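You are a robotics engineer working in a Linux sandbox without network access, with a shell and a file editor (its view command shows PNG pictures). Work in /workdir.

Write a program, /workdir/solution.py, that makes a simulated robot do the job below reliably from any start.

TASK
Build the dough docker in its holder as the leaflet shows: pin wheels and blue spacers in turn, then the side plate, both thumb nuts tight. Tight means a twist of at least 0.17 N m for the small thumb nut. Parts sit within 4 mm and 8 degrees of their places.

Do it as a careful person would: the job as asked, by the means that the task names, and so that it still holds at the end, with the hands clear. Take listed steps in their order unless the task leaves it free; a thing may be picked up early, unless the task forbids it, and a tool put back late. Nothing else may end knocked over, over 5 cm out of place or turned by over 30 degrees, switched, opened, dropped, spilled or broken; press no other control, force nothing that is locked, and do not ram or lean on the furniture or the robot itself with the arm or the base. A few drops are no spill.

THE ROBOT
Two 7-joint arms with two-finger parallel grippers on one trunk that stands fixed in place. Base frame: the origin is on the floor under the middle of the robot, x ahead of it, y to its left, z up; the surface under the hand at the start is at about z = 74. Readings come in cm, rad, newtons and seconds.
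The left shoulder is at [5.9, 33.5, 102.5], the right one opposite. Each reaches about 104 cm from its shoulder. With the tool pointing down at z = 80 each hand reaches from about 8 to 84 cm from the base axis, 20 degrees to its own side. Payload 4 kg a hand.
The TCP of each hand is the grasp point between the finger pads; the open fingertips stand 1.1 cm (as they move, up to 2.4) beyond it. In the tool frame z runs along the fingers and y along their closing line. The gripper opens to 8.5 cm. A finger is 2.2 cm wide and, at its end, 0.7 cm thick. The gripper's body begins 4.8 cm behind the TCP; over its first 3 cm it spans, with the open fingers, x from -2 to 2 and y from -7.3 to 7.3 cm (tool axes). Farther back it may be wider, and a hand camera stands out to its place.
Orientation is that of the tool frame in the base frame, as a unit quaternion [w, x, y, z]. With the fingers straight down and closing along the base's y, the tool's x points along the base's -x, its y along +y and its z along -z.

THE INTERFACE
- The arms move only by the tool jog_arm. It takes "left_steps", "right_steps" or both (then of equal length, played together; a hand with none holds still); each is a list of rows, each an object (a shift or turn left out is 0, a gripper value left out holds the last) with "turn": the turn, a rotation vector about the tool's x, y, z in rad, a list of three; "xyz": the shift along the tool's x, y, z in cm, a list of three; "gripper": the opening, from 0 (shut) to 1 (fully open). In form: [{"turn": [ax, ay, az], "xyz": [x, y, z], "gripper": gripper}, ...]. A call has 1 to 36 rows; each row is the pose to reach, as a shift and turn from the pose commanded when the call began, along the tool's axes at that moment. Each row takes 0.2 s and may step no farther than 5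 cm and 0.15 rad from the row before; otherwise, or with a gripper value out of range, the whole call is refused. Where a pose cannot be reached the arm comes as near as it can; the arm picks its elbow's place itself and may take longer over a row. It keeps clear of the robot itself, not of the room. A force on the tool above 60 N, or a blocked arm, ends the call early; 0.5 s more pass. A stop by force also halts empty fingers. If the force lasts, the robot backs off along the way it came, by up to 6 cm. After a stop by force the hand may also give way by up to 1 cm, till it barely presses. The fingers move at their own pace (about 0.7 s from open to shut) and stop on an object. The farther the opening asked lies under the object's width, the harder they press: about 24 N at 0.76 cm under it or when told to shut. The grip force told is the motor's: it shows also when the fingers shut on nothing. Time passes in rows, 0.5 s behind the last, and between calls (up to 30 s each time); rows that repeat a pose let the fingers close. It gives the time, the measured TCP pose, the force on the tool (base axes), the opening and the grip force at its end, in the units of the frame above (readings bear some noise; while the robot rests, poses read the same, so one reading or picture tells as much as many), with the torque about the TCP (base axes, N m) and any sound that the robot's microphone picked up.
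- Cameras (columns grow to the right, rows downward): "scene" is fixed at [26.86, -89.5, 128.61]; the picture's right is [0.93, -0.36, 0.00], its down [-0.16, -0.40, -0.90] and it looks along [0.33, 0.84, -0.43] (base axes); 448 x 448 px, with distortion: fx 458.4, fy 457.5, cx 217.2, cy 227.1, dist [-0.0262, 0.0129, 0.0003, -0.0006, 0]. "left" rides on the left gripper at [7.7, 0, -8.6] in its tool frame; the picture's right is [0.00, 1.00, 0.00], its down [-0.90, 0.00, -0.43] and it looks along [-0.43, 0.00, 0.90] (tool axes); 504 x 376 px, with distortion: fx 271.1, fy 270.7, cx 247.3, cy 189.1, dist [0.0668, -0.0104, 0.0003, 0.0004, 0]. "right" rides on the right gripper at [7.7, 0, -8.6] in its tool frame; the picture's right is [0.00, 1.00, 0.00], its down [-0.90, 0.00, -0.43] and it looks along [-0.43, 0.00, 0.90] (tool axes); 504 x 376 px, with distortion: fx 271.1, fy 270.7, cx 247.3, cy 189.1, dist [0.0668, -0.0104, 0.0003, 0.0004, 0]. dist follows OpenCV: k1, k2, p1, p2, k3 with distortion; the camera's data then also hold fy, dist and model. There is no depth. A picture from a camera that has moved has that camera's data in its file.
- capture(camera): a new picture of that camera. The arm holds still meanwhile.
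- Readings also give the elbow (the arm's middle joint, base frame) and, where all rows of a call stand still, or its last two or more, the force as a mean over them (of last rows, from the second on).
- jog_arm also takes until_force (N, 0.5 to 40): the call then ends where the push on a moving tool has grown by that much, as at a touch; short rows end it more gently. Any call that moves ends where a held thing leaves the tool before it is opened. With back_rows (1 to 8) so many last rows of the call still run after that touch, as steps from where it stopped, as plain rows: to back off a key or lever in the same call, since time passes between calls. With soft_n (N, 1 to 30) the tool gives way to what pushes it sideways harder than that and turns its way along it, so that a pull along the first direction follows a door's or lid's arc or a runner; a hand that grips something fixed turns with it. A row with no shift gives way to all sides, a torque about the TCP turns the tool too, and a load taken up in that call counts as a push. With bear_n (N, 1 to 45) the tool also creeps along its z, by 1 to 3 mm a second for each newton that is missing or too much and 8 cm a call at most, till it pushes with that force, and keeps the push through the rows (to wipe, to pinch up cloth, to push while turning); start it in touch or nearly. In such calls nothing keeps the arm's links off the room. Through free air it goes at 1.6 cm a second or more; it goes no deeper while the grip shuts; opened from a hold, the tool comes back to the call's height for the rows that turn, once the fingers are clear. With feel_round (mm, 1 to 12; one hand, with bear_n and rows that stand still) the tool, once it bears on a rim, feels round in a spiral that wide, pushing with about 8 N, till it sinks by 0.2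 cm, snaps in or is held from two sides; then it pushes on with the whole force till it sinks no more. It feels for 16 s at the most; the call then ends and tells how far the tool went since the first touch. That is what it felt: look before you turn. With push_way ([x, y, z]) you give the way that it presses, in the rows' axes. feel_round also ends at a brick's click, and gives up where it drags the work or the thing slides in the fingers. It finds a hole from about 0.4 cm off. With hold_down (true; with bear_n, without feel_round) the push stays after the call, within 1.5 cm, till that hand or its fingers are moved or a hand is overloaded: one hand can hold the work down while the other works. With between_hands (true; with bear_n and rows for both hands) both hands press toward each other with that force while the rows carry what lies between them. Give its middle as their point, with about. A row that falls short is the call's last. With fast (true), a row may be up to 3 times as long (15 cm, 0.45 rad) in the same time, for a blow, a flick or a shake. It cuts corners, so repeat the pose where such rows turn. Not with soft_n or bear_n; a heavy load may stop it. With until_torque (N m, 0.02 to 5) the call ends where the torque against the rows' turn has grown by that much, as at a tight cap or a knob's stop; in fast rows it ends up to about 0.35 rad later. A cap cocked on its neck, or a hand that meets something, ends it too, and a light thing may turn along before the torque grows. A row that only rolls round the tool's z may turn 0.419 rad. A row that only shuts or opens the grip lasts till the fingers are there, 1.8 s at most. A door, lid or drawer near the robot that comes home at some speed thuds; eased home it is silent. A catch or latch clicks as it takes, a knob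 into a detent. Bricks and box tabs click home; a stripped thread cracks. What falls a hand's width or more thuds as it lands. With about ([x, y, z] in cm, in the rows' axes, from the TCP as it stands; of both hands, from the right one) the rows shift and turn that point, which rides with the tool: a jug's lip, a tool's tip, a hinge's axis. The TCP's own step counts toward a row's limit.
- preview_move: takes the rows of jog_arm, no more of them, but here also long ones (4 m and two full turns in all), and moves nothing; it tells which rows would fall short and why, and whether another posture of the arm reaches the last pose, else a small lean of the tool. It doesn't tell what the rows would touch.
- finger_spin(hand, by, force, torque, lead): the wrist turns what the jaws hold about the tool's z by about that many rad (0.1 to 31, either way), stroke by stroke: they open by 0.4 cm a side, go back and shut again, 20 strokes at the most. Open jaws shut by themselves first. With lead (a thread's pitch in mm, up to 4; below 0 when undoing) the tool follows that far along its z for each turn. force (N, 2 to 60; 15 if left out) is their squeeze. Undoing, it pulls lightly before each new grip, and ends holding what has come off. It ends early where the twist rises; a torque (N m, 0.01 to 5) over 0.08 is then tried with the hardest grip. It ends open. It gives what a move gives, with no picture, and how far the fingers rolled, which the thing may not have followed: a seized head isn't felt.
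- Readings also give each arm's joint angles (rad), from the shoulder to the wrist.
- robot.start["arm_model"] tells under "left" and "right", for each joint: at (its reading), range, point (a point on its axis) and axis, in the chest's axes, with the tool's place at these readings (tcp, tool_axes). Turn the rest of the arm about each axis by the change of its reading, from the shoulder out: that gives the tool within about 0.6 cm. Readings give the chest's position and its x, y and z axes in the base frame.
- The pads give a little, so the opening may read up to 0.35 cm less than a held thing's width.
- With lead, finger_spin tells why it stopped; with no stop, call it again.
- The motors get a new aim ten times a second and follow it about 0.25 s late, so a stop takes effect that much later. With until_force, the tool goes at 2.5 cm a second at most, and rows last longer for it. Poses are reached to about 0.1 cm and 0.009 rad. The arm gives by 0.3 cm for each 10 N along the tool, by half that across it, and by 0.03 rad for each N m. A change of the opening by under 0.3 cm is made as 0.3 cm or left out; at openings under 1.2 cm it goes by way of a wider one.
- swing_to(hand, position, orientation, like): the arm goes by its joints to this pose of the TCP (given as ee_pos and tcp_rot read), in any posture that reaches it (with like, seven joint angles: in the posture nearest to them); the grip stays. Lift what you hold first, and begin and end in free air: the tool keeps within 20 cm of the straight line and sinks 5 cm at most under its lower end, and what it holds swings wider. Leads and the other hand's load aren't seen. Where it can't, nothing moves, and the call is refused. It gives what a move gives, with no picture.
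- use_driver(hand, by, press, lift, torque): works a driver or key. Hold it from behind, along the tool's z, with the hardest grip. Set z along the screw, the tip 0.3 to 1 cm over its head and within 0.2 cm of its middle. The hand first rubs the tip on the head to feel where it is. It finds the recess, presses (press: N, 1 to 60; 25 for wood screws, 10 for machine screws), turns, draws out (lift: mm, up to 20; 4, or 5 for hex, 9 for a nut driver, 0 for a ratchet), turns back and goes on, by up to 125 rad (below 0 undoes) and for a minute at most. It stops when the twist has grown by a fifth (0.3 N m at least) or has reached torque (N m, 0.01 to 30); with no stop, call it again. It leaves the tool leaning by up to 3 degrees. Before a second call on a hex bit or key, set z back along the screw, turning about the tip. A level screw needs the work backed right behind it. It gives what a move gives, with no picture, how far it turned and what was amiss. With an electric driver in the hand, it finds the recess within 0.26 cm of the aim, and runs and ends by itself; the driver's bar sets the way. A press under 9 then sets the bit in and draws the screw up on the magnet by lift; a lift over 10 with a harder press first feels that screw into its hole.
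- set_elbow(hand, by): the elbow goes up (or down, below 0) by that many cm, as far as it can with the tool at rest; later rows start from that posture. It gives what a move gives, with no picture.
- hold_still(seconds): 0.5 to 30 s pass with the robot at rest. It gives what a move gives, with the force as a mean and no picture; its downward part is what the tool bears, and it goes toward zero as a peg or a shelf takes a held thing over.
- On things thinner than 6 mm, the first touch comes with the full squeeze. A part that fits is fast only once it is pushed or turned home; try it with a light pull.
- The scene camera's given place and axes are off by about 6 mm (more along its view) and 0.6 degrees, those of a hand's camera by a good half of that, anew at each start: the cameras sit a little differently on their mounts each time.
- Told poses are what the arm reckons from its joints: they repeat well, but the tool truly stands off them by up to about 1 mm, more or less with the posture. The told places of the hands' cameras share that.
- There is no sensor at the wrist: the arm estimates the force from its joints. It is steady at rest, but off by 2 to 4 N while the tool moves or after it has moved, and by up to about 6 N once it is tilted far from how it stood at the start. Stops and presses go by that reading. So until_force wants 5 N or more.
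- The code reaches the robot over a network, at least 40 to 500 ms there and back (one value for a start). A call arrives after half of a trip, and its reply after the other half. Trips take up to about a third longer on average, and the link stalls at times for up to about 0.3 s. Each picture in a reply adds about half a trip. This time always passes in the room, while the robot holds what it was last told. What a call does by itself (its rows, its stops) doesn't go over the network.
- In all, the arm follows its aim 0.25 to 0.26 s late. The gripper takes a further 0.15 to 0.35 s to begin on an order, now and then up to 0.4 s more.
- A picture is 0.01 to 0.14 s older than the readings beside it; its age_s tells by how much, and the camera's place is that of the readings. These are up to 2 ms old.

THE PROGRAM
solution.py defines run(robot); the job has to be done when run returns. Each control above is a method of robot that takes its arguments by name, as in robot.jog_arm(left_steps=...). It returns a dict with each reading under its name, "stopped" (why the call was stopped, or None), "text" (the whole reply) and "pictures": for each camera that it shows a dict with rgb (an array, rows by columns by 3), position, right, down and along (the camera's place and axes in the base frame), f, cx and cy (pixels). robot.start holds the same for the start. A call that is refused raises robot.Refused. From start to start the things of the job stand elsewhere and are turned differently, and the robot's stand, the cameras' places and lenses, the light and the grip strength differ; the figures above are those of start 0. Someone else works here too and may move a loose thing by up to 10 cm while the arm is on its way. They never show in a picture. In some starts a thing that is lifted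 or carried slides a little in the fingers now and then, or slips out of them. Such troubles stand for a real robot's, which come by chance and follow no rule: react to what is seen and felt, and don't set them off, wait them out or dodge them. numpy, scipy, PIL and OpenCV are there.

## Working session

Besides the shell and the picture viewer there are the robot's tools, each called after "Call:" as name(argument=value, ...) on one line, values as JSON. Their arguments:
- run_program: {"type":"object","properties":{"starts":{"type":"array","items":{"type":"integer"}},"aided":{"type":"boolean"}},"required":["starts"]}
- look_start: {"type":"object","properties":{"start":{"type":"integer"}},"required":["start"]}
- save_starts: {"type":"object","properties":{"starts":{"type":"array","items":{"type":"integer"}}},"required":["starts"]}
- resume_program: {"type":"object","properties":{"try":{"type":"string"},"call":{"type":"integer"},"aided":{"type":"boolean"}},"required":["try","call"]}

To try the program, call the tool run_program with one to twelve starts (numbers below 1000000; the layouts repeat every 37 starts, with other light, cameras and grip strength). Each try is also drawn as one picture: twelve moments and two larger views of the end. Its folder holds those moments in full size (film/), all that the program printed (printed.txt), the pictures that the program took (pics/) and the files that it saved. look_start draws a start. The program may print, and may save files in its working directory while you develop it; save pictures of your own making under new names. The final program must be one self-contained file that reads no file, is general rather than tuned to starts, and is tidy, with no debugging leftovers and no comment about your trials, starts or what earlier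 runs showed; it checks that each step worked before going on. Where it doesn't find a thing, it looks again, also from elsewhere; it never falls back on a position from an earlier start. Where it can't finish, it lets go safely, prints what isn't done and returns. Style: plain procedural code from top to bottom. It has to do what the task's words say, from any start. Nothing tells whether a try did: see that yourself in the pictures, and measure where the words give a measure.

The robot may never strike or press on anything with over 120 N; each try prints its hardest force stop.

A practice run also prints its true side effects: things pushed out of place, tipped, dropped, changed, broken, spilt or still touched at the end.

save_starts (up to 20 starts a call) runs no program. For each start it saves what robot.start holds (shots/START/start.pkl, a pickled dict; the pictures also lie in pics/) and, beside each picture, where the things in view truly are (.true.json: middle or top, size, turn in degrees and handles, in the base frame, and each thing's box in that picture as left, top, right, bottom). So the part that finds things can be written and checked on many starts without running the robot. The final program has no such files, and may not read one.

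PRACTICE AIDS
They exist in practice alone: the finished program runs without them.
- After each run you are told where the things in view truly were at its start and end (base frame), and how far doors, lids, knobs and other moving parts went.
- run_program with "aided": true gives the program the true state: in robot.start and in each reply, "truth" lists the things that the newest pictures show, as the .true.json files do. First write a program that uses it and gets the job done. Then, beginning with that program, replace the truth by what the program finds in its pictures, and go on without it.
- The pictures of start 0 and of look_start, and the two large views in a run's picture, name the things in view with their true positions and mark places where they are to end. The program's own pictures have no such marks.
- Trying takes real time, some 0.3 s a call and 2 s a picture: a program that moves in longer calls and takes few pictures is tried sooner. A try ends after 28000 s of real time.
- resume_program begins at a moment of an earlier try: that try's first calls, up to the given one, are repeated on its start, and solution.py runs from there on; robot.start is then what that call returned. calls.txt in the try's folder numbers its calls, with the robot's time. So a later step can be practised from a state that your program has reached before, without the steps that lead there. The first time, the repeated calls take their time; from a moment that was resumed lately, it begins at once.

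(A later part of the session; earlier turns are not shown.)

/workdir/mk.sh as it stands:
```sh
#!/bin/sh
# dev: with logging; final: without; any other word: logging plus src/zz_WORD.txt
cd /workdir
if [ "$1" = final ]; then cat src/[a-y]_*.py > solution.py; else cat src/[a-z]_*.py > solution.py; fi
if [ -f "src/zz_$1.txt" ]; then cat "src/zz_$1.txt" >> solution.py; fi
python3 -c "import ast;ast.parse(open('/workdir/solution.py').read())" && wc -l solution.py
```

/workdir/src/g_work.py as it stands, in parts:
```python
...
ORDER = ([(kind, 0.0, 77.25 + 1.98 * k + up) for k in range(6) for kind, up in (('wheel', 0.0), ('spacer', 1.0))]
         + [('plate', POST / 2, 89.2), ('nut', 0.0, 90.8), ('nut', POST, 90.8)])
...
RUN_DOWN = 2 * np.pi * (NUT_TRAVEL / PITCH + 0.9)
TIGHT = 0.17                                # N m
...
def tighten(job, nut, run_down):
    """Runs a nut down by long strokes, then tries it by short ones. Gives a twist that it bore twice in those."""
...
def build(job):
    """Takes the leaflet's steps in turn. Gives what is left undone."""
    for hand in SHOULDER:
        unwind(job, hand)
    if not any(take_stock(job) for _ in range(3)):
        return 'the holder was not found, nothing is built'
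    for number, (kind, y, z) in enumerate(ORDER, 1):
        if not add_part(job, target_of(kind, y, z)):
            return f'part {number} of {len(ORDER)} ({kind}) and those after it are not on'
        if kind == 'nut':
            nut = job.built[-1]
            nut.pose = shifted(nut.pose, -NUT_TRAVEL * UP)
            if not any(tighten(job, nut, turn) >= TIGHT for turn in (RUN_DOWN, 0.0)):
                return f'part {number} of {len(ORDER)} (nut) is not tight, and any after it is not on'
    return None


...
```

```bash
cd /workdir; sed -n 865,1060p runs/018_start39/log.txt | sed 's/  */ /g' | cut -c1-190 | tail -80; ls runs/018_start53
```

```text
 934.6 1824 c432 < lower 0.36
 934.6 1824 c432 < thread_on True
 936.5 1836 c433 fingers 3.70 -> 3.75 0.1 F [-1.9, -0.7, 2.3] twist 0.01
 937.9 1837 c434 go r 3 [64.04 -4.31 94.71] e [ 0.3 -0.2 0.2] a2 F [-1.9, -0.4, 0.8] Mz -0.07 w 3.75 [ 0.3 0.5 -0.2 1.8 0.1 0.2 -0. ] 
 937.9 1837 c434 < mount [True, P[-0.55 0.01 1.81] z[ 0.65 0. -0.76]]
 937.9 1837 c434 > in_place right target(nut [ 0. 5.2 90.8]) True
 939.2 1838 c435 go r 3 [58.8 -7.34 95.67] e [-0.3 -0.3 -0.2] a2 F [-1.2, -0.5, 1.2] Mz 0.24 w 3.75 [ 0.3 0.4 -0.2 1.9 0.1 0.1 -0. ] 
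 939.2 1840 c436 look 100
 939.2 1840 c436 < seated nut(P[64.73 -3.9 90.83] z[0. 0. 1.] s0.52)
 939.2 1840 c436 < in_place nut(P[64.73 -3.9 90.83] z[0. 0. 1.] s0.52)
 939.2 1840 c436 < fetch_and_mount nut(P[64.73 -3.9 90.83] z[0. 0. 1.] s0.52)
 942.9 1843 c437 go r 12 [ 42. -45.08 103.02] e [ 0. -0.8 0.2] a4 F [-1.1, 0.5, 1.3] Mz 0.11 w 3.75 [-0.4 0.1 -0.1 1.8 0. 1.1 0. ] 
 942.9 1843 c437 > unwind right
 943.9 1844 c438 < unwind None
 943.9 1844 c438 < add_part True
 943.9 1844 c438 > tighten nut(P[64.73 -3.9 90.28] z[0. 0. 1.] s0.52) 40.21
 943.9 1844 c438 < stroke_range [right, 0.00, 2.76, -1.84]
 947.6 1847 c439 go r 13 [64.66 -3.9 95.16] e [-0.7 -0. -0.1] a5 F [-2.4, -0.5, -1.2] Mz 0.03 w 3.75 [ 0.4 1. -0.3 0.6 0.3 1.6 -0.1] 
 947.6 1847 c439 > lower right P[64.73 -3.9 92.17] z[ 0. 0. -1.] 0.40
 950.4 1849 c440 go r 9 [64.73 -3.92 92.16] e [ 0. -0.2 -0.1] a4 F [-1.8, -0.5, 1.3] Mz 0.17 w 3.75 [ 0.4 1. -0.3 0.7 0.3 1.5 -0.1] 
 950.4 1849 c440 < lower -0.01
 953.6 1853 c441 go r 7 [64.72 -3.92 92.18] e [-0.1 -0.2 0.1] a5 F [-1.8, 0.0, 0.3] Mz 0.11 w 3.75 [ 0.2 1.1 -1. 0.7 0.8 1.6 2. ] 
 955.0 1857 c442 fingers 0.00 -> 2.35 21.2 F [-1.5, 0.1, 0.3] twist 0.13
 960.8 1910 c444 go r 13 [64.72 -3.86 92.11] e [-0.1 0.4 0.4] a5 F [-0.5, 3.7, 3.3] Mz 0.15 w 2.32 [ 0.8 1.1 1.3 0.8 -1. 1.7 -1.9] 
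 962.2 1918 c445 fingers 3.30 -> 3.32 0.1 F [-0.4, -0.1, 0.9] twist 0.16
 968.0 1923 c447 go r 13 [64.76 -3.96 92.21] e [ 0.3 -0.6 0.4] a5 F [-1.3, -0.9, 0.6] Mz 0.02 w 3.32 [ 0.2 1.1 -1. 0.7 0.8 1.6 2. ] 
 969.4 1928 c448 fingers 0.00 -> 2.40 21.0 F [-1.5, -1.2, 0.8] twist -0.07
 975.4 1981 c450 go r 13 [64.68 -3.89 92.11] e [-0.5 0.1 0.4] a6 F [-2.1, 0.0, 2.2] Mz -0.03 w 2.32 [ 0.8 1.1 1.2 0.8 -1. 1.7 -1.9] 
 976.8 1987 c451 fingers 3.30 -> 3.32 0.1 F [-1.2, -0.1, 1.3] twist -0.09
 982.6 1992 c453 go r 13 [64.74 -3.97 92.14] e [ 0.1 -0.7 -0.3] a7 F [-1.0, 0.2, 1.4] Mz 0.05 w 3.32 [ 0.2 1.1 -1. 0.7 0.9 1.6 2. ] 
 983.9 1995 c454 fingers 0.00 -> 2.40 20.6 F [-1.0, -0.1, 1.4] twist -0.01
 989.8 2040 c456 go r 13 [64.72 -3.88 92.1 ] e [-0.1 0.2 0.3] a3 F [-0.9, 0.5, 0.8] Mz 0.02 w 2.32 [ 0.8 1.1 1.2 0.8 -1. 1.7 -1.9] 
 991.3 2046 c457 fingers 3.30 -> 3.32 0.0 F [-0.4, 0.1, 0.8] twist -0.03
 997.1 2050 c459 go r 13 [64.7 -3.9 92.16] e [-0.3 -0. -0.1] a6 F [-1.5, 0.3, 1.3] Mz 0.04 w 3.32 [ 0.2 1.1 -1. 0.7 0.9 1.6 2. ] 
 998.5 2054 c460 fingers 0.00 -> 2.40 21.3 F [-1.3, 0.2, 1.4] twist 0.00
1004.3 2107 c462 go r 13 [64.72 -3.86 92.12] e [-0.1 0.4 0.5] a4 F [-2.2, 0.4, 3.4] Mz 0.06 w 2.32 [ 0.8 1.1 1.2 0.8 -1. 1.7 -1.9] 
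1005.6 2113 c463 fingers 3.30 -> 3.32 0.1 F [-1.1, -0.3, 1.4] twist 0.02
1011.4 2119 c465 go r 13 [64.68 -3.91 92.11] e [-0.5 -0.1 -0.6] a5 F [-0.9, 0.5, 1.5] Mz -0.09 w 3.32 [ 0.2 1.1 -1. 0.7 0.9 1.6 2. ] 
1013.2 2125 c466 fingers 0.00 -> 2.40 20.7 F [-0.8, 0.4, 1.5] twist 0.02
1019.0 2170 c468 go r 13 [64.77 -3.89 92.1 ] e [0.4 0.1 0.3] a4 F [-1.9, 0.2, 1.3] Mz 0.06 w 2.32 [ 0.8 1.1 1.2 0.8 -1. 1.7 -1.9] 
1020.3 2178 c469 fingers 3.30 -> 3.32 0.1 F [-1.4, -0.3, 1.1] twist -0.04
1026.2 2183 c471 go r 13 [64.67 -3.91 92.12] e [-0.6 -0.1 -0.5] a3 F [-1.2, 1.3, 0.3] Mz 0.02 w 3.32 [ 0.2 1.1 -1.1 0.7 0.9 1.6 2. ] 
1027.8 2188 c472 fingers 0.00 -> 2.40 20.7 F [-1.4, 0.6, 0.2] twist -0.09
1033.6 2234 c474 go r 13 [64.72 -3.85 92.12] e [-0.1 0.5 0.5] a4 F [-1.4, 0.6, 0.2] Mz -0.04 w 2.32 [ 0.8 1.1 1.2 0.8 -1. 1.7 -1.9] 
1035.0 2239 c475 fingers 3.30 -> 3.32 0.1 F [-1.1, -0.1, 0.3] twist -0.02
1040.9 2244 c477 go r 13 [64.75 -3.94 92.19] e [ 0.2 -0.4 0.2] a8 F [-1.0, -0.1, 0.5] Mz -0.01 w 3.32 [ 0.2 1.1 -1.1 0.7 0.9 1.6 2. ] 
1042.3 2249 c478 fingers 0.00 -> 2.40 21.2 F [-1.4, -0.6, 1.0] twist -0.05
1048.2 2294 c480 go r 13 [64.68 -3.86 92.09] e [-0.5 0.4 0.2] a3 F [-1.1, -0.4, 1.9] Mz 0.07 w 2.32 [ 0.8 1.1 1.1 0.8 -0.9 1.6 -1.9] 
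1049.5 2299 c481 fingers 3.30 -> 3.32 0.1 F [-0.6, -0.5, 1.8] twist 0.02
1055.5 2303 c483 go r 13 [64.74 -3.99 92.1 ] e [ 0.1 -0.9 -0.7] a6 F [-0.7, -0.5, 0.7] Mz 0.04 w 3.32 [ 0.2 1.1 -1.1 0.7 0.9 1.6 2. ] 
1056.8 2307 c484 fingers 0.00 -> 2.40 20.9 F [-1.3, -0.6, 1.1] twist -0.03
1062.8 2357 c486 go r 13 [64.68 -3.86 92.11] e [-0.5 0.4 0.4] a7 F [-1.0, 2.2, 1.6] Mz 0.11 w 2.32 [ 0.8 1.1 1.2 0.8 -0.9 1.6 -1.9] 
1064.3 2365 c487 fingers 3.30 -> 3.32 0.1 F [-1.6, 1.5, 1.3] twist -0.01
1070.4 2372 c489 go r 13 [64.71 -3.87 92.11] e [-0.2 0.3 -0.6] a2 F [-0.1, 0.6, 1.2] Mz 0.18 w 3.32 [ 0.2 1.1 -1.1 0.7 0.9 1.6 2. ] 
1072.1 2378 c490 fingers 0.00 -> 2.40 20.5 F [-0.4, 0.1, 1.5] twist 0.04
1076.7 2415 c492 go r 10 [64.73 -3.88 92.1 ] e [0. 0.2 0.1] a4 F [-1.0, 0.9, 0.2] Mz 0.03 w 2.35 [ 0.7 1.1 1. 0.8 -0.8 1.6 -0.8] 
1078.1 2419 c493 fingers 3.30 -> 3.27 0.3 F [-0.5, 1.8, -0.5] twist -0.04
1079.5 2424 c494 fingers 0.00 -> 2.35 21.3 F [-1.1, 1.3, -0.6] twist 0.02
1080.9 2432 c495 go r 2 [64.71 -3.94 92.11] e [-0.2 -0.4 -0.2] a3 F [-2.2, -1.8, 1.3] Mz 0.27 w 2.43 [ 0.8 1.1 1.1 0.8 -0.9 1.6 -1.1] 
1082.2 2439 c496 fingers 3.30 -> 3.35 0.0 F [-0.6, 0.0, 1.3] twist 0.21
1083.6 2443 c497 fingers 0.00 -> 2.43 20.9 F [-0.9, -0.6, 1.2] twist 0.01
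1084.9 2450 c498 go r 2 [64.73 -3.89 92.12] e [ 0. 0.1 -0.1] a2 F [-2.6, 0.1, 0.4] Mz -0.1 w 2.43 [ 0.8 1.1 1.2 0.8 -1. 1.7 -1.4] 
1086.2 2454 c499 fingers 3.30 -> 3.32 0.0 F [-1.7, -0.1, 0.0] twist 0.01
1087.6 2458 c500 fingers 0.00 -> 2.43 20.4 F [-1.9, -0.4, 0.3] twist 0.02
1089.0 2467 c501 go r 2 [64.64 -3.85 92.14] e [-0.9 0.5 0.1] a7 F [-3.9, -1.2, 1.1] Mz 0.18 w 2.4 [ 0.8 1.1 1.2 0.8 -1. 1.7 -1.8] 
1090.3 2474 c502 fingers 3.30 -> 3.32 0.0 F [-2.1, -0.5, 2.1] twist 0.17
1095.9 2479 c504 go r 13 [64.74 -3.92 92.18] e [ 0.1 -0.2 0.1] a4 F [-1.1, -0.2, 0.1] Mz 0.06 w 3.32 [ 0.2 1.1 -1. 0.7 0.8 1.6 2. ] 
1097.3 2483 c505 fingers 0.00 -> 2.48 21.3 F [-1.5, -0.5, 0.1] twist -0.02
1098.6 2492 c506 go r 2 [64.74 -3.93 92.13] e [ 0.1 -0.3 -0. ] a1 F [-2.0, 0.2, -0.5] Mz 0.01 w 2.32 [ 0.2 1.1 -0.8 0.7 0.7 1.5 1.7] 
1100.0 2500 c507 fingers 3.30 -> 3.32 0.0 F [-1.6, 0.5, -0.5] twist -0.03
1101.5 2504 c508 fingers 0.00 -> 2.32 21.0 F [-1.6, 0.4, -0.4] twist 0.01
1102.7 2512 c509 go r 2 [64.67 -3.87 92.1 ] e [-0.6 0.3 -0.3] a9 F [-1.6, -1.0, 1.1] Mz 0.27 w 2.48 [ 0.3 1. -0.6 0.7 0.5 1.5 1.4] 
1103.9 2518 c510 fingers 3.30 -> 3.27 0.1 F [0.2, -0.3, 1.2] twist 0.25
1105.1 2519 c511 fingers 3.70 -> 3.67 0.0 F [0.2, -0.3, 1.1] twist 0.00
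1107.3 2521 c512 go r 6 [64.68 -3.83 92.21] e [-0.5 0.7 0.4] a4 F [0.0, 0.2, 1.5] Mz 0.03 w 3.67 [ 0.7 1. 0.6 0.8 -0.5 1.5 0.2] 
1108.4 2522 c513 go r 2 [64.73 -3.93 95.21] e [ 0. -0.3 0.4] a2 F [-0.5, -0.6, 0.3] Mz 0.08 w 3.67 [ 0.6 1. 0.6 0.7 -0.5 1.6 0.2] 
1111.8 2525 c514 go r 13 [ 42. -45. 103.01] e [0. 0. 0.1] a2 F [-0.7, 0.0, 0.5] Mz -0.02 w 3.67 [ 0.7 0.1 1.1 1.9 -0.2 1.1 0.2] 
1111.8 2525 c514 > unwind right
1115.6 2528 c515 < unwind None
1115.6 2528 c515 < tighten 0.21
calls.txt
film
film.png
job.pkl
log.txt
pics
printed.txt
solution.py
views.pkl
```

View /workdir/runs/018_start53/film.png

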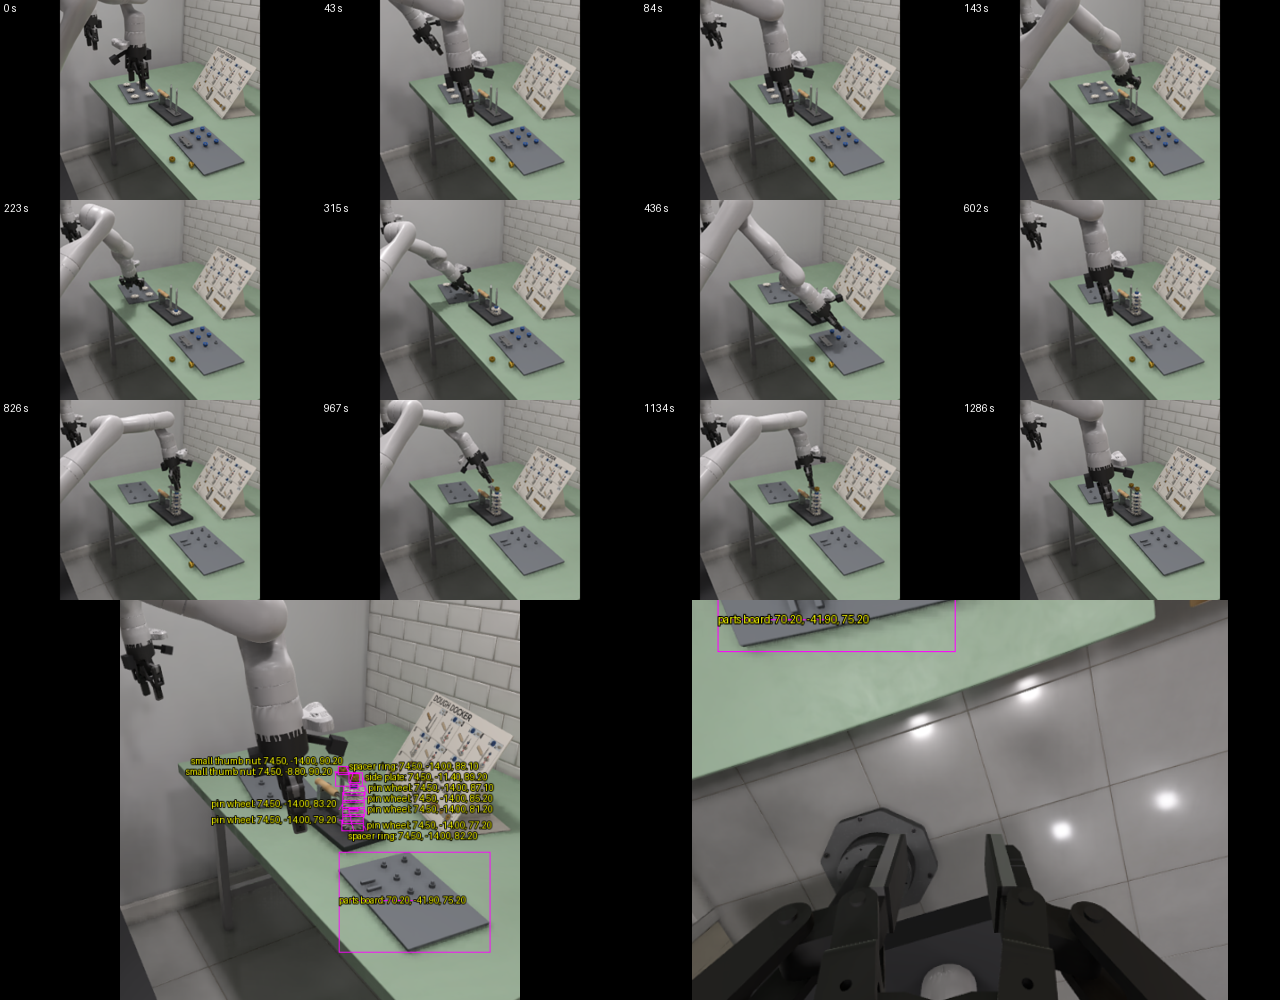

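```bash
cd /workdir; python3 - <<'E'
p='src/g_work.py'
s=open(p).read()
old="""            if not any(tighten(job, nut, turn) >= TIGHT for turn in (RUN_DOWN, 0.0)):
                return f'part {number} of {len(ORDER)} (nut) is not tight, and any after it is not on'
"""
new="""            twist = tighten(job, nut, RUN_DOWN)
            if twist < TIGHT:
                twist = tighten(job, nut, 0.0)
            if twist < TIGHT:
                return f'part {number} of {len(ORDER)} (nut) is not tight, and any after it is not on'
            print(f'Part {number} of {len(ORDER)} (nut) is tight: it bore a twist of {twist:.2f} N m.')
"""
assert old in s
open(p,'w').write(s.replace(old,new))
E
./mk.sh final; tail -45 solution.py | head -25; python3 -m pyflakes solution.py 2>/dev/null; awk 'length>120' solution.py | wc -l; cp solution.py tmp/final_v1.py
```

```text
1371 solution.py
def build(job):
    """Takes the leaflet's steps in turn. Gives what is left undone."""
    for hand in SHOULDER:
        unwind(job, hand)
    if not any(take_stock(job) for _ in range(3)):
        return 'the holder was not found, nothing is built'
    for number, (kind, y, z) in enumerate(ORDER, 1):
        if not add_part(job, target_of(kind, y, z)):
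            return f'part {number} of {len(ORDER)} ({kind}) and those after it are not on'
        if kind == 'nut':
            nut = job.built[-1]
            nut.pose = shifted(nut.pose, -NUT_TRAVEL * UP)
            twist = tighten(job, nut, RUN_DOWN)
            if twist < TIGHT:
                twist = tighten(job, nut, 0.0)
            if twist < TIGHT:
                return f'part {number} of {len(ORDER)} (nut) is not tight, and any after it is not on'
            print(f'Part {number} of {len(ORDER)} (nut) is tight: it bore a twist of {twist:.2f} N m.')
    return None


def let_go_safely(job):
    """Sets down whatever is still held, right below the hand, and takes both hands away."""
    for hand in SHOULDER:
        job.aim[hand] = measured(job, hand)
0
```

Call:
run_program(starts=[1001,1002,1003,1004,1005,1006,1007,1008,1009,1010,1011,1012], aided=false)

```text
start 1001: the program ran to its end; ended at 1077 s after 523 calls; force stops 0; side effects: none; picture: runs/019_start1001/film.png
truly, at the start (base frame, cm): pin wheel middle [60.8, 39.1, 76.3], turned -78.0 degrees; spacer ring middle [67.4, -20.8, 76.2], turned -91.0 degrees; pin wheel middle [62.8, 29.8, 76.3], turned -71.0 degrees; spacer ring middle [67.2, -26.3, 76.2], turned -91.0 degrees; pin wheel middle [64.8, 20.6, 76.3], turned -64.0 degrees; spacer ring middle [67.1, -31.8, 76.2], turned -91.0 degrees; pin wheel middle [69.6, 41.0, 76.3], turned -57.0 degrees; spacer ring middle [61.9, -20.7, 76.2], turned -91.0 degrees; pin wheel middle [71.6, 31.8, 76.3], turned -50.0 degrees; spacer ring middle [61.7, -26.2, 76.2], turned -91.0 degrees; pin wheel middle [73.6, 22.5, 76.3], turned -43.0 degrees; spacer ring middle [61.6, -31.7, 76.2], turned -91.0 degrees;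 side plate middle [55.2, -26.0, 76.1], turned -91.0 degrees; small thumb nut middle [63.0, -52.2, 74.7], turned -156.0 degrees; small thumb nut middle [81.9, -42.0, 74.7], turned -44.0 degrees; docker frame middle [64.5, -0.7, 83.2], turned -90.0 degrees
truly, at the end (base frame, cm): pin wheel middle [64.5, -9.0, 83.2], turned -45.0 degrees; spacer ring middle [64.5, -9.0, 80.2], turned -100.0 degrees; pin wheel middle [64.5, -9.0, 81.2], turned -45.0 degrees; spacer ring middle [64.5, -9.0, 84.2], turned -103.0 degrees; pin wheel middle [64.5, -9.0, 79.2], turned -15.0 degrees; spacer ring middle [64.5, -9.0, 86.1], turned -95.0 degrees; pin wheel middle [64.5, -9.0, 87.1], turned -135.0 degrees; spacer ring middle [64.5, -9.0, 78.2], turned -91.0 degrees; pin wheel middle [64.5, -9.0, 77.2], turned -15.0 degrees; spacer ring middle [64.5, -9.0, 82.2], turned -97.0 degrees; pin wheel middle [64.5, -9.0, 85.2], turned -101.0 degrees; spacer ring middle [64.5, -9.0, 88.1], turned -81.0 degrees; side plate middle [64.5, -6.4, 89.2], turned -90.0 degrees; small thumb nut middle [64.5, -9.0, 90.2], turned -165.0 degrees; small thumb nut middle [64.5, -3.8, 90.2], turned -30.0 degrees; parts board middle [61.1, -31.6, 75.2], turned -91.0 degrees
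Part 14 of 15 (nut) is tight: it bore a twist of 0.25 N m.
Part 15 of 15 (nut) is tight: it bore a twist of 0.24 N m.
The dough docker is built, with both nuts tight.

start 1002: the program ran to its end; ended at 1040 s after 509 calls; force stops 0; side effects: none; picture: runs/019_start1002/film.png
truly, at the start (base frame, cm): pin wheel middle [52.1, 35.9, 76.3], turned -87.0 degrees; spacer ring middle [55.6, -27.9, 76.2], turned -96.0 degrees; pin wheel middle [52.6, 26.4, 76.3], turned -80.0 degrees; spacer ring middle [55.1, -33.4, 76.2], turned -96.0 degrees; pin wheel middle [53.0, 16.9, 76.3], turned -73.0 degrees; spacer ring middle [54.5, -38.9, 76.2], turned -96.0 degrees; pin wheel middle [61.1, 36.4, 76.3], turned -66.0 degrees; spacer ring middle [50.1, -27.4, 76.2], turned -96.0 degrees; pin wheel middle [61.5, 26.9, 76.3], turned -59.0 degrees; spacer ring middle [49.6, -32.8, 76.2], turned -96.0 degrees; pin wheel middle [62.0, 17.4, 76.3], turned -52.0 degrees; spacer ring middle [49.0, -38.3, 76.2], turned -96.0 degrees; side plate middle [43.1, -32.2, 76.1], turned -96.0 degrees; small thumb nut middle [49.1, -43.3, 75.7], turned 1.0 degrees; small thumb nut middle [67.6, -27.3, 74.7], turned 73.0 degrees; docker frame middle [54.5, -5.7, 83.2], turned -90.0 degrees
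truly, at the end (base frame, cm): pin wheel middle [54.5, -14.1, 87.1], turned -168.0 degrees; spacer ring middle [54.5, -14.0, 80.2], turned -95.0 degrees; pin wheel middle [54.5, -14.0, 79.2], turned -44.0 degrees; spacer ring middle [54.5, -14.1, 82.2], turned -54.0 degrees; pin wheel middle [54.5, -14.1, 85.2], turned -104.0 degrees; spacer ring middle [54.5, -14.1, 78.2], turned -49.0 degrees; pin wheel middle [54.5, -14.1, 77.2], turned -45.0 degrees; spacer ring middle [54.5, -14.1, 84.2], turned -53.0 degrees; pin wheel middle [54.5, -14.0, 81.2], turned -13.0 degrees; spacer ring middle [54.5, -14.1, 88.1], turned -103.0 degrees; pin wheel middle [54.5, -14.0, 83.2], turned -14.0 degrees; spacer ring middle [54.5, -14.1, 86.1], turned -37.0 degrees; side plate middle [54.5, -11.5, 89.2], turned -89.0 degrees; small thumb nut middle [54.5, -8.8, 90.2], turned 39.0 degrees; small thumb nut middle [54.5, -14.0, 90.2], turned 39.0 degrees; parts board middle [48.5, -38.3, 75.2], turned -96.0 degrees
Part 14 of 15 (nut) is tight: it bore a twist of 0.32 N m.
Part 15 of 15 (nut) is tight: it bore a twist of 0.32 N m.
The dough docker is built, with both nuts tight.

start 1003: the program ran to its end; ended at 1289 s after 618 calls; force stops 0; side effects: none; picture: runs/019_start1003/film.png
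truly, at the start (base frame, cm): pin wheel middle [67.9, 38.3, 76.3], turned -97.0 degrees; spacer ring middle [74.7, -21.4, 76.2], turned -92.0 degrees; pin wheel middle [66.7, 28.9, 76.3], turned -90.0 degrees; spacer ring middle [74.5, -26.9, 76.2], turned -92.0 degrees; pin wheel middle [65.5, 19.5, 76.3], turned -83.0 degrees; spacer ring middle [74.3, -32.4, 76.2], turned -92.0 degrees; pin wheel middle [76.9, 37.2, 76.3], turned -76.0 degrees; spacer ring middle [69.2, -21.1, 76.2], turned -92.0 degrees; pin wheel middle [75.6, 27.8, 76.3], turned -69.0 degrees; spacer ring middle [69.0, -26.6, 76.2], turned -92.0 degrees; pin wheel middle [74.4, 18.3, 76.3], turned -62.0 degrees; spacer ring middle [68.8, -32.1, 76.2], turned -92.0 degrees; side plate middle [62.5, -26.4, 76.1], turned -92.0 degrees; small thumb nut middle [81.6, -48.7, 74.7], turned -69.0 degrees; small thumb nut middle [92.5, -42.8, 74.7], turned 59.0 degrees; docker frame middle [74.5, -0.7, 83.2], turned -90.0 degrees
truly, at the end (base frame, cm): pin wheel middle [74.4, -9.0, 81.2], turned -178.0 degrees; spacer ring middle [74.5, -9.0, 80.2], turned -99.0 degrees; pin wheel middle [74.5, -9.0, 77.2], turned -105.0 degrees; spacer ring middle [74.5, -9.0, 84.2], turned -86.0 degrees; pin wheel middle [74.5, -9.0, 79.2], turned -105.0 degrees; spacer ring middle [74.5, -9.0, 86.1], turned -97.0 degrees; pin wheel middle [74.5, -9.0, 83.2], turned -131.0 degrees; spacer ring middle [74.5, -9.0, 78.2], turned -106.0 degrees; pin wheel middle [74.5, -9.0, 87.1], turned -134.0 degrees; spacer ring middle [74.5, -9.0, 82.2], turned -108.0 degrees; pin wheel middle [74.5, -9.0, 85.2], turned -102.0 degrees; spacer ring middle [74.5, -9.0, 88.1], turned -101.0 degrees; side plate middle [74.5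, -6.4, 89.2], turned -90.0 degrees; small thumb nut middle [74.5, -3.8, 90.2], turned -64.0 degrees; small thumb nut middle [74.5, -9.0, 90.2], turned 53.0 degrees; parts board middle [68.2, -32.1, 75.2], turned -92.0 degrees
Part 14 of 15 (nut) is tight: it bore a twist of 0.28 N m.
Part 15 of 15 (nut) is tight: it bore a twist of 0.38 N m.
The dough docker is built, with both nuts tight.

start 1004: the program ran to its end; ended at 1656 s after 803 calls; force stops 0; side effects: none; picture: runs/019_start1004/film.png
truly, at the start (base frame, cm): pin wheel middle [57.5, 35.8, 76.3], turned -95.0 degrees; spacer ring middle [61.6, -32.0, 76.2], turned -91.0 degrees; pin wheel middle [56.7, 26.3, 76.3], turned -88.0 degrees; spacer ring middle [61.5, -37.5, 76.2], turned -91.0 degrees; pin wheel middle [56.0, 16.9, 76.3], turned -81.0 degrees; spacer ring middle [61.4, -43.0, 76.2], turned -91.0 degrees; pin wheel middle [66.5, 35.1, 76.3], turned -74.0 degrees; spacer ring middle [56.1, -31.9, 76.2], turned -91.0 degrees; pin wheel middle [65.7, 25.6, 76.3], turned -67.0 degrees; spacer ring middle [56.0, -37.4, 76.2], turned -91.0 degrees; pin wheel middle [64.9, 16.1, 76.3], turned -60.0 degrees; spacer ring middle [55.9, -42.9, 76.2], turned -91.0 degrees; side plate middle [49.5, -37.3, 76.1], turned -91.0 degrees; small thumb nut middle [75.4, -41.2, 74.7], turned -98.0 degrees; small thumb nut middle [40.3, -35.8, 74.7], turned -124.0 degrees; docker frame middle [59.5, -5.7, 83.2], turned -90.0 degrees
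truly, at the end (base frame, cm): pin wheel middle [59.5, -13.9, 83.2], turned -166.0 degrees; pin wheel middle [59.5, -14.0, 81.2], turned -46.0 degrees; pin wheel middle [59.5, -13.9, 85.2], turned -136.0 degrees; pin wheel middle [59.5, -13.9, 77.2], turned -45.0 degrees; spacer ring middle [59.5, -13.9, 88.1], turned -102.0 degrees; pin wheel middle [59.5, -13.9, 87.1], turned -104.0 degrees; pin wheel middle [59.5, -13.9, 79.2], turned -15.0 degrees; side plate middle [59.6, -11.3, 89.2], turned -90.0 degrees; small thumb nut middle [96.6, -25.4, 74.9], turned -111.0 degrees; small thumb nut middle [59.5, -13.9, 90.2], turned -66.0 degrees; parts board middle [55.4, -42.9, 75.2], turned -91.0 degrees; parts board middle [61.2, 26.0, 75.2], turned -95.0 degrees
Part 14 of 15 (nut) is tight: it bore a twist of 0.21 N m.
Not done: part 15 of 15 (nut) and those after it are not on

start 1005: the program ran to its end; ended at 1075 s after 534 calls; force stops 0; side effects: none; picture: runs/019_start1005/film.png
truly, at the start (base frame, cm): pin wheel middle [49.2, 41.3, 76.3], turned -92.0 degrees; spacer ring middle [64.8, -16.5, 76.2], turned -72.0 degrees; pin wheel middle [48.9, 31.8, 76.3], turned -85.0 degrees; spacer ring middle [66.4, -21.8, 76.2], turned -72.0 degrees; pin wheel middle [48.7, 22.3, 76.3], turned -78.0 degrees; spacer ring middle [68.1, -27.0, 76.2], turned -72.0 degrees; pin wheel middle [58.2, 41.0, 76.3], turned -71.0 degrees; spacer ring middle [59.5, -18.2, 76.2], turned -72.0 degrees; pin wheel middle [57.9, 31.5, 76.3], turned -64.0 degrees; spacer ring middle [61.2, -23.4, 76.2], turned -72.0 degrees; pin wheel middle [57.6, 22.0, 76.3], turned -57.0 degrees; spacer ring middle [62.8, -28.7, 76.2], turned -72.0 degrees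; side plate middle [55.0, -25.4, 76.1], turned -72.0 degrees; small thumb nut middle [44.4, -15.6, 74.7], turned 180.0 degrees; small thumb nut middle [72.8, -39.3, 75.7], turned 141.0 degrees; parts board middle [53.4, 31.7, 75.2], turned -92.0 degrees
truly, at the end (base frame, cm): pin wheel middle [59.4, -3.9, 83.2], turned -46.0 degrees; pin wheel middle [59.5, -3.9, 85.2], turned -15.0 degrees; pin wheel middle [59.5, -3.9, 87.1], turned -135.0 degrees; pin wheel middle [59.5, -3.9, 79.2], turned -42.0 degrees; pin wheel middle [59.5, -3.9, 81.2], turned -45.0 degrees; pin wheel middle [59.5, -3.9, 77.2], turned -14.0 degrees; spacer ring middle [59.5, -3.9, 88.1], turned -57.0 degrees; side plate middle [59.5, -1.3, 89.2], turned -90.0 degrees; small thumb nut middle [59.5, 1.3, 90.2], turned -172.0 degrees; small thumb nut middle [59.5, -3.9, 90.2], turned 148.0 degrees; parts board middle [53.4, 31.7, 75.2], turned -92.0 degrees; parts board middle [62.4, -28.8, 75.2], turned -72.0 degrees
Part 14 of 15 (nut) is tight: it bore a twist of 0.25 N m.
Part 15 of 15 (nut) is tight: it bore a twist of 0.26 N m.
The dough docker is built, with both nuts tight.

start 1006: the program ran to its end; ended at 964 s after 511 calls; force stops 0; side effects: none; picture: runs/019_start1006/film.png
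truly, at the start (base frame, cm): pin wheel middle [63.9, 25.6, 76.3], turned -77.0 degrees; spacer ring middle [70.6, -32.0, 76.2], turned -93.0 degrees; pin wheel middle [65.9, 16.3, 76.3], turned -70.0 degrees; spacer ring middle [70.3, -37.4, 76.2], turned -93.0 degrees; pin wheel middle [68.0, 7.0, 76.3], turned -63.0 degrees; spacer ring middle [69.9, -42.9, 76.2], turned -93.0 degrees; pin wheel middle [72.6, 27.5, 76.3], turned -56.0 degrees; spacer ring middle [65.1, -31.6, 76.2], turned -93.0 degrees; pin wheel middle [74.7, 18.3, 76.3], turned -49.0 degrees; spacer ring middle [64.8, -37.1, 76.2], turned -93.0 degrees; pin wheel middle [76.8, 9.0, 76.3], turned -42.0 degrees; spacer ring middle [64.4, -42.6, 76.2], turned -93.0 degrees; side plate middle [58.3, -36.7, 76.1], turned -93.0 degrees; small thumb nut middle [45.5, -45.4, 74.7], turned -20.0 degrees; small thumb nut middle [45.4, -10.5, 74.7], turned -103.0 degrees; docker frame middle [64.5, -10.7, 83.2], turned -90.0 degrees
truly, at the end (base frame, cm): pin wheel middle [64.5, -19.0, 83.2], turned -146.0 degrees; pin wheel middle [64.4, -18.9, 79.2], turned -75.0 degrees; pin wheel middle [64.4, -18.9, 81.2], turned -126.0 degrees; pin wheel middle [64.5, -19.0, 85.2], turned -125.0 degrees; spacer ring middle [64.5, -18.9, 88.1], turned -103.0 degrees; pin wheel middle [64.5, -19.0, 87.1], turned -121.0 degrees; pin wheel middle [64.5, -18.9, 77.2], turned -48.0 degrees; side plate middle [64.5, -16.3, 89.2], turned -91.0 degrees; small thumb nut middle [64.5, -13.7, 90.2], turned -52.0 degrees; small thumb nut middle [64.5, -18.9, 90.2], turned -164.0 degrees; parts board middle [63.9, -42.6, 75.2], turned -93.0 degrees
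Part 14 of 15 (nut) is tight: it bore a twist of 0.24 N m.
Part 15 of 15 (nut) is tight: it bore a twist of 0.24 N m.
The dough docker is built, with both nuts tight.

start 1007: the program ran to its end; ended at 1030 s after 525 calls; force stops 0; side effects: none; picture: runs/019_start1007/film.png
truly, at the start (base frame, cm): pin wheel middle [56.2, 28.3, 76.3], turned -68.0 degrees; spacer ring middle [59.7, -34.1, 76.2], turned -76.0 degrees; pin wheel middle [59.8, 19.5, 76.3], turned -61.0 degrees; spacer ring middle [61.1, -39.4, 76.2], turned -76.0 degrees; pin wheel middle [63.4, 10.7, 76.3], turned -54.0 degrees; spacer ring middle [62.4, -44.8, 76.2], turned -76.0 degrees; pin wheel middle [64.6, 31.6, 76.3], turned -47.0 degrees; spacer ring middle [54.4, -35.5, 76.2], turned -76.0 degrees; pin wheel middle [68.1, 22.8, 76.3], turned -40.0 degrees; spacer ring middle [55.7, -40.8, 76.2], turned -76.0 degrees; pin wheel middle [71.7, 14.0, 76.3], turned -33.0 degrees; spacer ring middle [57.1, -46.1, 76.2], turned -76.0 degrees; side plate middle [49.4, -42.4, 76.1], turned -76.0 degrees; small thumb nut middle [77.1, -22.4, 74.7], turned -134.0 degrees; small thumb nut middle [51.8, -13.5, 74.7], turned 46.0 degrees; docker frame middle [64.5, -10.7, 83.2], turned -90.0 degrees
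truly, at the end (base frame, cm): pin wheel middle [64.5, -19.0, 85.2], turned -136.0 degrees; spacer ring middle [64.5, -19.0, 88.1], turned -90.0 degrees; pin wheel middle [64.5, -18.9, 77.2], turned -77.0 degrees; spacer ring middle [64.5, -19.0, 84.2], turned -57.0 degrees; pin wheel middle [64.5, -19.0, 83.2], turned -97.0 degrees; pin wheel middle [64.5, -19.0, 81.2], turned -125.0 degrees; spacer ring middle [64.5, -19.0, 86.1], turned -51.0 degrees; pin wheel middle [64.5, -19.0, 87.1], turned -120.0 degrees; pin wheel middle [64.5, -19.0, 79.2], turned -47.0 degrees; side plate middle [64.5, -16.3, 89.2], turned -90.0 degrees; small thumb nut middle [64.5, -13.7, 90.2], turned 157.0 degrees; small thumb nut middle [64.5, -18.9, 90.2], turned 3.0 degrees; parts board middle [56.6, -46.2, 75.2], turned -76.0 degrees; parts board middle [64.0, 21.1, 75.2], turned -68.0 degrees
Part 14 of 15 (nut) is tight: it bore a twist of 0.32 N m.
Part 15 of 15 (nut) is tight: it bore a twist of 0.21 N m.
The dough docker is built, with both nuts tight.

start 1008: the program ran to its end; ended at 957 s after 517 calls; force stops 0; side effects: none; picture: runs/019_start1008/film.png
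truly, at the start (base frame, cm): pin wheel middle [50.5, 27.5, 76.3], turned -70.0 degrees; spacer ring middle [67.0, -37.1, 76.2], turned -92.0 degrees; pin wheel middle [53.7, 18.5, 76.3], turned -63.0 degrees; spacer ring middle [66.8, -42.6, 76.2], turned -92.0 degrees; pin wheel middle [56.9, 9.6, 76.3], turned -56.0 degrees; spacer ring middle [66.7, -48.1, 76.2], turned -92.0 degrees; pin wheel middle [59.0, 30.5, 76.3], turned -49.0 degrees; spacer ring middle [61.5, -36.9, 76.2], turned -92.0 degrees; pin wheel middle [62.2, 21.5, 76.3], turned -42.0 degrees; spacer ring middle [61.3, -42.4, 76.2], turned -92.0 degrees; pin wheel middle [65.4, 12.6, 76.3], turned -35.0 degrees; spacer ring middle [61.2, -47.9, 76.2], turned -92.0 degrees; side plate middle [54.9, -42.2, 76.1], turned -92.0 degrees; small thumb nut middle [45.8, -45.7, 74.7], turned 123.0 degrees; small thumb nut middle [51.6, -28.3, 74.7], turned -106.0 degrees; docker frame middle [59.5, -10.7, 83.2], turned -90.0 degrees
truly, at the end (base frame, cm): pin wheel middle [59.5, -18.9, 87.1], turned -103.0 degrees; spacer ring middle [59.5, -18.9, 86.1], turned -64.0 degrees; pin wheel middle [59.5, -18.9, 79.2], turned -125.0 degrees; pin wheel middle [59.5, -18.9, 83.2], turned -100.0 degrees; pin wheel middle [59.5, -18.9, 81.2], turned -133.0 degrees; spacer ring middle [59.5, -18.9, 88.1], turned -71.0 degrees; pin wheel middle [59.5, -18.9, 85.2], turned -100.0 degrees; pin wheel middle [59.5, -18.9, 77.2], turned -45.0 degrees; side plate middle [59.5, -16.4, 89.2], turned -90.0 degrees; small thumb nut middle [59.5, -18.9, 90.2], turned 97.0 degrees; small thumb nut middle [59.5, -13.7, 90.2], turned -128.0 degrees; parts board middle [60.7, -47.9, 75.2], turned -92.0 degrees; parts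 board middle [57.9, 20.0, 75.2], turned -70.0 degrees; docker frame middle [59.5, -10.7, 83.2], turned -90.0 degrees
Part 14 of 15 (nut) is tight: it bore a twist of 0.30 N m.
Part 15 of 15 (nut) is tight: it bore a twist of 0.26 N m.
The dough docker is built, with both nuts tight.

start 1009: the program ran to its end; ended at 1243 s after 581 calls; force stops 0; side effects: none; picture: runs/019_start1009/film.png
truly, at the start (base frame, cm): pin wheel middle [66.6, 23.6, 76.3], turned -72.0 degrees; spacer ring middle [76.9, -43.4, 76.2], turned -108.0 degrees; pin wheel middle [69.6, 14.6, 76.3], turned -65.0 degrees; spacer ring middle [75.2, -48.6, 76.2], turned -108.0 degrees; pin wheel middle [72.5, 5.6, 76.3], turned -58.0 degrees; spacer ring middle [73.5, -53.9, 76.2], turned -108.0 degrees; pin wheel middle [75.2, 26.4, 76.3], turned -51.0 degrees; spacer ring middle [71.6, -41.7, 76.2], turned -108.0 degrees; pin wheel middle [78.1, 17.4, 76.3], turned -44.0 degrees; spacer ring middle [70.0, -46.9, 76.2], turned -108.0 degrees; pin wheel middle [81.1, 8.3, 76.3], turned -37.0 degrees; spacer ring middle [68.3, -52.2, 76.2], turned -108.0 degrees; side plate middle [63.8, -44.9, 76.1], turned -108.0 degrees; small thumb nut middle [64.8, -63.1, 75.7], turned -32.0 degrees; small thumb nut middle [72.7, -62.1, 75.7], turned -19.0 degrees; docker frame middle [74.5, -15.7, 83.2], turned -90.0 degrees
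truly, at the end (base frame, cm): pin wheel middle [74.6, -24.0, 81.2], turned -75.0 degrees; spacer ring middle [74.6, -24.0, 86.1], turned -81.0 degrees; pin wheel middle [74.5, -24.0, 77.2], turned -76.0 degrees; spacer ring middle [74.5, -24.0, 80.2], turned -88.0 degrees; pin wheel middle [74.5, -24.0, 83.2], turned -45.0 degrees; spacer ring middle [74.5, -24.0, 82.2], turned -65.0 degrees; pin wheel middle [74.6, -24.0, 87.1], turned -75.0 degrees; spacer ring middle [74.6, -24.0, 88.1], turned -91.0 degrees; pin wheel middle [74.6, -24.0, 85.2], turned -45.0 degrees; spacer ring middle [74.6, -24.0, 84.2], turned -65.0 degrees; pin wheel middle [74.5, -24.0, 79.2], turned -45.0 degrees; spacer ring middle [74.5, -24.0, 78.2], turned -79.0 degrees; side plate middle [74.6, -21.4, 89.2], turned -90.0 degrees; small thumb nut middle [74.5, -18.8, 90.2], turned -36.0 degrees; small thumb nut middle [74.5, -24.0, 90.2], turned -23.0 degrees; parts board middle [67.8, -52.0, 75.2], turned -108.0 degrees
Part 14 of 15 (nut) is tight: it bore a twist of 0.23 N m.
Part 15 of 15 (nut) is tight: it bore a twist of 0.21 N m.
The dough docker is built, with both nuts tight.

start 1010: the program ran to its end; ended at 1175 s after 552 calls; force stops 0; side effects: none; picture: runs/019_start1010/film.png
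truly, at the start (base frame, cm): pin wheel middle [49.2, 25.3, 76.3], turned -85.0 degrees; spacer ring middle [59.7, -32.7, 76.2], turned -81.0 degrees; pin wheel middle [49.9, 15.8, 76.3], turned -78.0 degrees; spacer ring middle [60.6, -38.1, 76.2], turned -81.0 degrees; pin wheel middle [50.7, 6.4, 76.3], turned -71.0 degrees; spacer ring middle [61.5, -43.6, 76.2], turned -81.0 degrees; pin wheel middle [58.1, 26.0, 76.3], turned -64.0 degrees; spacer ring middle [54.3, -33.6, 76.2], turned -81.0 degrees; pin wheel middle [58.9, 16.6, 76.3], turned -57.0 degrees; spacer ring middle [55.2, -39.0, 76.2], turned -81.0 degrees; pin wheel middle [59.6, 7.1, 76.3], turned -50.0 degrees; spacer ring middle [56.0, -44.4, 76.2], turned -81.0 degrees; side plate middle [48.7, -40.0, 76.1], turned -81.0 degrees; small thumb nut middle [53.2, -60.9, 75.2], turned -18.0 degrees; small thumb nut middle [63.5, -53.8, 75.7], turned 155.0 degrees; parts board middle [54.4, 16.2, 75.2], turned -85.0 degrees
truly, at the end (base frame, cm): pin wheel middle [54.5, -19.0, 87.1], turned -167.0 degrees; spacer ring middle [54.5, -19.0, 86.1], turned -82.0 degrees; pin wheel middle [54.5, -19.0, 85.2], turned -104.0 degrees; spacer ring middle [54.5, -19.0, 84.2], turned -44.0 degrees; pin wheel middle [54.5, -18.9, 77.2], turned -14.0 degrees; spacer ring middle [54.4, -18.9, 80.2], turned 3.0 degrees; pin wheel middle [54.5, -19.0, 83.2], turned -101.0 degrees; spacer ring middle [54.5, -19.0, 88.1], turned -57.0 degrees; pin wheel middle [54.5, -18.9, 79.2], turned -15.0 degrees; spacer ring middle [54.4, -18.9, 82.2], turned 6.0 degrees; pin wheel middle [54.5, -19.0, 81.2], turned -92.0 degrees; spacer ring middle [54.5, -19.0, 78.2], turned 11.0 degrees; side plate middle [54.6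, -16.3, 89.2], turned -90.0 degrees; small thumb nut middle [54.5, -18.9, 90.2], turned 143.0 degrees; small thumb nut middle [54.5, -13.7, 90.2], turned 126.0 degrees; parts board middle [55.5, -44.5, 75.2], turned -81.0 degrees
Part 14 of 15 (nut) is tight: it bore a twist of 0.21 N m.
Part 15 of 15 (nut) is tight: it bore a twist of 0.22 N m.
The dough docker is built, with both nuts tight.

start 1011: the program ran to its end; ended at 1165 s after 551 calls; force stops 0; side effects: none; picture: runs/019_start1011/film.png
truly, at the start (base frame, cm): pin wheel middle [50.5, 35.4, 76.3], turned -73.0 degrees; spacer ring middle [68.0, -23.9, 76.2], turned -85.0 degrees; pin wheel middle [53.2, 26.3, 76.3], turned -66.0 degrees; spacer ring middle [68.5, -29.4, 76.2], turned -85.0 degrees; pin wheel middle [55.9, 17.2, 76.3], turned -59.0 degrees; spacer ring middle [69.0, -34.9, 76.2], turned -85.0 degrees; pin wheel middle [59.1, 38.0, 76.3], turned -52.0 degrees; spacer ring middle [62.5, -24.4, 76.2], turned -85.0 degrees; pin wheel middle [61.8, 28.9, 76.3], turned -45.0 degrees; spacer ring middle [63.0, -29.9, 76.2], turned -85.0 degrees; pin wheel middle [64.5, 19.8, 76.3], turned -38.0 degrees; spacer ring middle [63.5, -35.4, 76.2], turned -85.0 degrees; side plate middle [56.6, -30.5, 76.1], turned -85.0 degrees; small thumb nut middle [65.8, -46.6, 75.7], turned -148.0 degrees; small thumb nut middle [54.9, -37.4, 75.7], turned -170.0 degrees; docker frame middle [59.5, -0.7, 83.2], turned -90.0 degrees
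truly, at the end (base frame, cm): pin wheel middle [59.5, -9.0, 87.1], turned 179.0 degrees; spacer ring middle [59.5, -9.0, 78.2], turned -78.0 degrees; pin wheel middle [59.4, -9.0, 85.2], turned -103.0 degrees; spacer ring middle [59.5, -9.0, 82.2], turned -75.0 degrees; pin wheel middle [59.5, -9.0, 77.2], turned -13.0 degrees; spacer ring middle [59.5, -9.0, 88.1], turned -57.0 degrees; pin wheel middle [59.5, -9.0, 83.2], turned -17.0 degrees; spacer ring middle [59.5, -9.0, 80.2], turned 13.0 degrees; pin wheel middle [59.5, -9.0, 79.2], turned -15.0 degrees; spacer ring middle [59.4, -9.0, 84.2], turned -71.0 degrees; pin wheel middle [59.5, -9.0, 81.2], turned 13.0 degrees; spacer ring middle [59.5, -9.0, 86.1], turned -35.0 degrees; side plate middle [59.5, -6.5, 89.2], turned -90.0 degrees; small thumb nut middle [59.5, -9.0, 90.2], turned -133.0 degrees; small thumb nut middle [59.5, -3.8, 90.2], turned -157.0 degrees; parts board middle [57.5, 27.6, 75.2], turned -73.0 degrees
Part 14 of 15 (nut) is tight: it bore a twist of 0.21 N m.
Part 15 of 15 (nut) is tight: it bore a twist of 0.23 N m.
The dough docker is built, with both nuts tight.

start 1012: the program ran to its end; ended at 1123 s after 549 calls; force stops 0; side effects: none; picture: runs/019_start1012/film.png
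truly, at the start (base frame, cm): pin wheel middle [70.2, 34.4, 76.3], turned -93.0 degrees; spacer ring middle [75.0, -27.8, 76.2], turned -83.0 degrees; pin wheel middle [69.8, 24.9, 76.3], turned -86.0 degrees; spacer ring middle [75.6, -33.2, 76.2], turned -83.0 degrees; pin wheel middle [69.3, 15.4, 76.3], turned -79.0 degrees; spacer ring middle [76.2, -38.7, 76.2], turned -83.0 degrees; pin wheel middle [79.2, 34.0, 76.3], turned -72.0 degrees; spacer ring middle [69.5, -28.4, 76.2], turned -83.0 degrees; pin wheel middle [78.7, 24.5, 76.3], turned -65.0 degrees; spacer ring middle [70.1, -33.9, 76.2], turned -83.0 degrees; pin wheel middle [78.3, 15.0, 76.3], turned -58.0 degrees; spacer ring middle [70.8, -39.3, 76.2], turned -83.0 degrees; side plate middle [63.7, -34.6, 76.1], turned -83.0 degrees; small thumb nut middle [80.2, -46.9, 75.7], turned -115.0 degrees; small thumb nut middle [53.0, -36.2, 74.7], turned 37.0 degrees; docker frame middle [69.5, -5.7, 83.2], turned -90.0 degrees
truly, at the end (base frame, cm): pin wheel middle [69.4, -14.0, 85.2], turned -175.0 degrees; spacer ring middle [69.4, -14.0, 82.2], turned -37.0 degrees; pin wheel middle [69.5, -14.0, 77.2], turned -106.0 degrees; spacer ring middle [69.4, -14.0, 88.1], turned -68.0 degrees; pin wheel middle [69.5, -14.0, 79.2], turned -77.0 degrees; spacer ring middle [69.5, -14.0, 80.2], turned 22.0 degrees; pin wheel middle [69.4, -14.0, 83.2], turned -134.0 degrees; spacer ring middle [69.4, -14.0, 84.2], turned -102.0 degrees; pin wheel middle [69.5, -14.0, 87.1], turned -102.0 degrees; spacer ring middle [69.4, -14.0, 86.1], turned -55.0 degrees; pin wheel middle [69.5, -14.0, 81.2], turned -123.0 degrees; spacer ring middle [69.5, -14.0, 78.2], turned 8.0 degrees; side plate middle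 [69.5, -11.4, 89.2], turned -90.0 degrees; small thumb nut middle [69.5, -14.0, 90.2], turned -115.0 degrees; small thumb nut middle [69.5, -8.8, 90.2], turned 10.0 degrees; parts board middle [70.3, -39.4, 75.2], turned -83.0 degrees
Part 14 of 15 (nut) is tight: it bore a twist of 0.22 N m.
Part 15 of 15 (nut) is tight: it bore a twist of 0.22 N m.
The dough docker is built, with both nuts tight.
```

```bash
cd /workdir; ls runs/019_start1004 runs/019_start1004/film; ls runs/019_start1004/pics | wc -l; head -5 runs/019_start1004/calls.txt | cut -c1-300; wc -l runs/019_start1004/calls.txt
```

```text
runs/019_start1004:
calls.txt
film
film.png
pics
printed.txt
solution.py

runs/019_start1004/film:
00_0s.png
01_42s.png
02_81s.png
03_163s.png
04_255s.png
05_372s.png
06_576s.png
07_791s.png
08_1026s.png
09_1207s.png
10_1415s.png
11_1656s.png
488
1 7.9 s swing_to
2 16.1 s swing_to
3 17.7 s jog_arm
4 17.9 s capture
5 20.0 s jog_arm
803 runs/019_start1004/calls.txt
```

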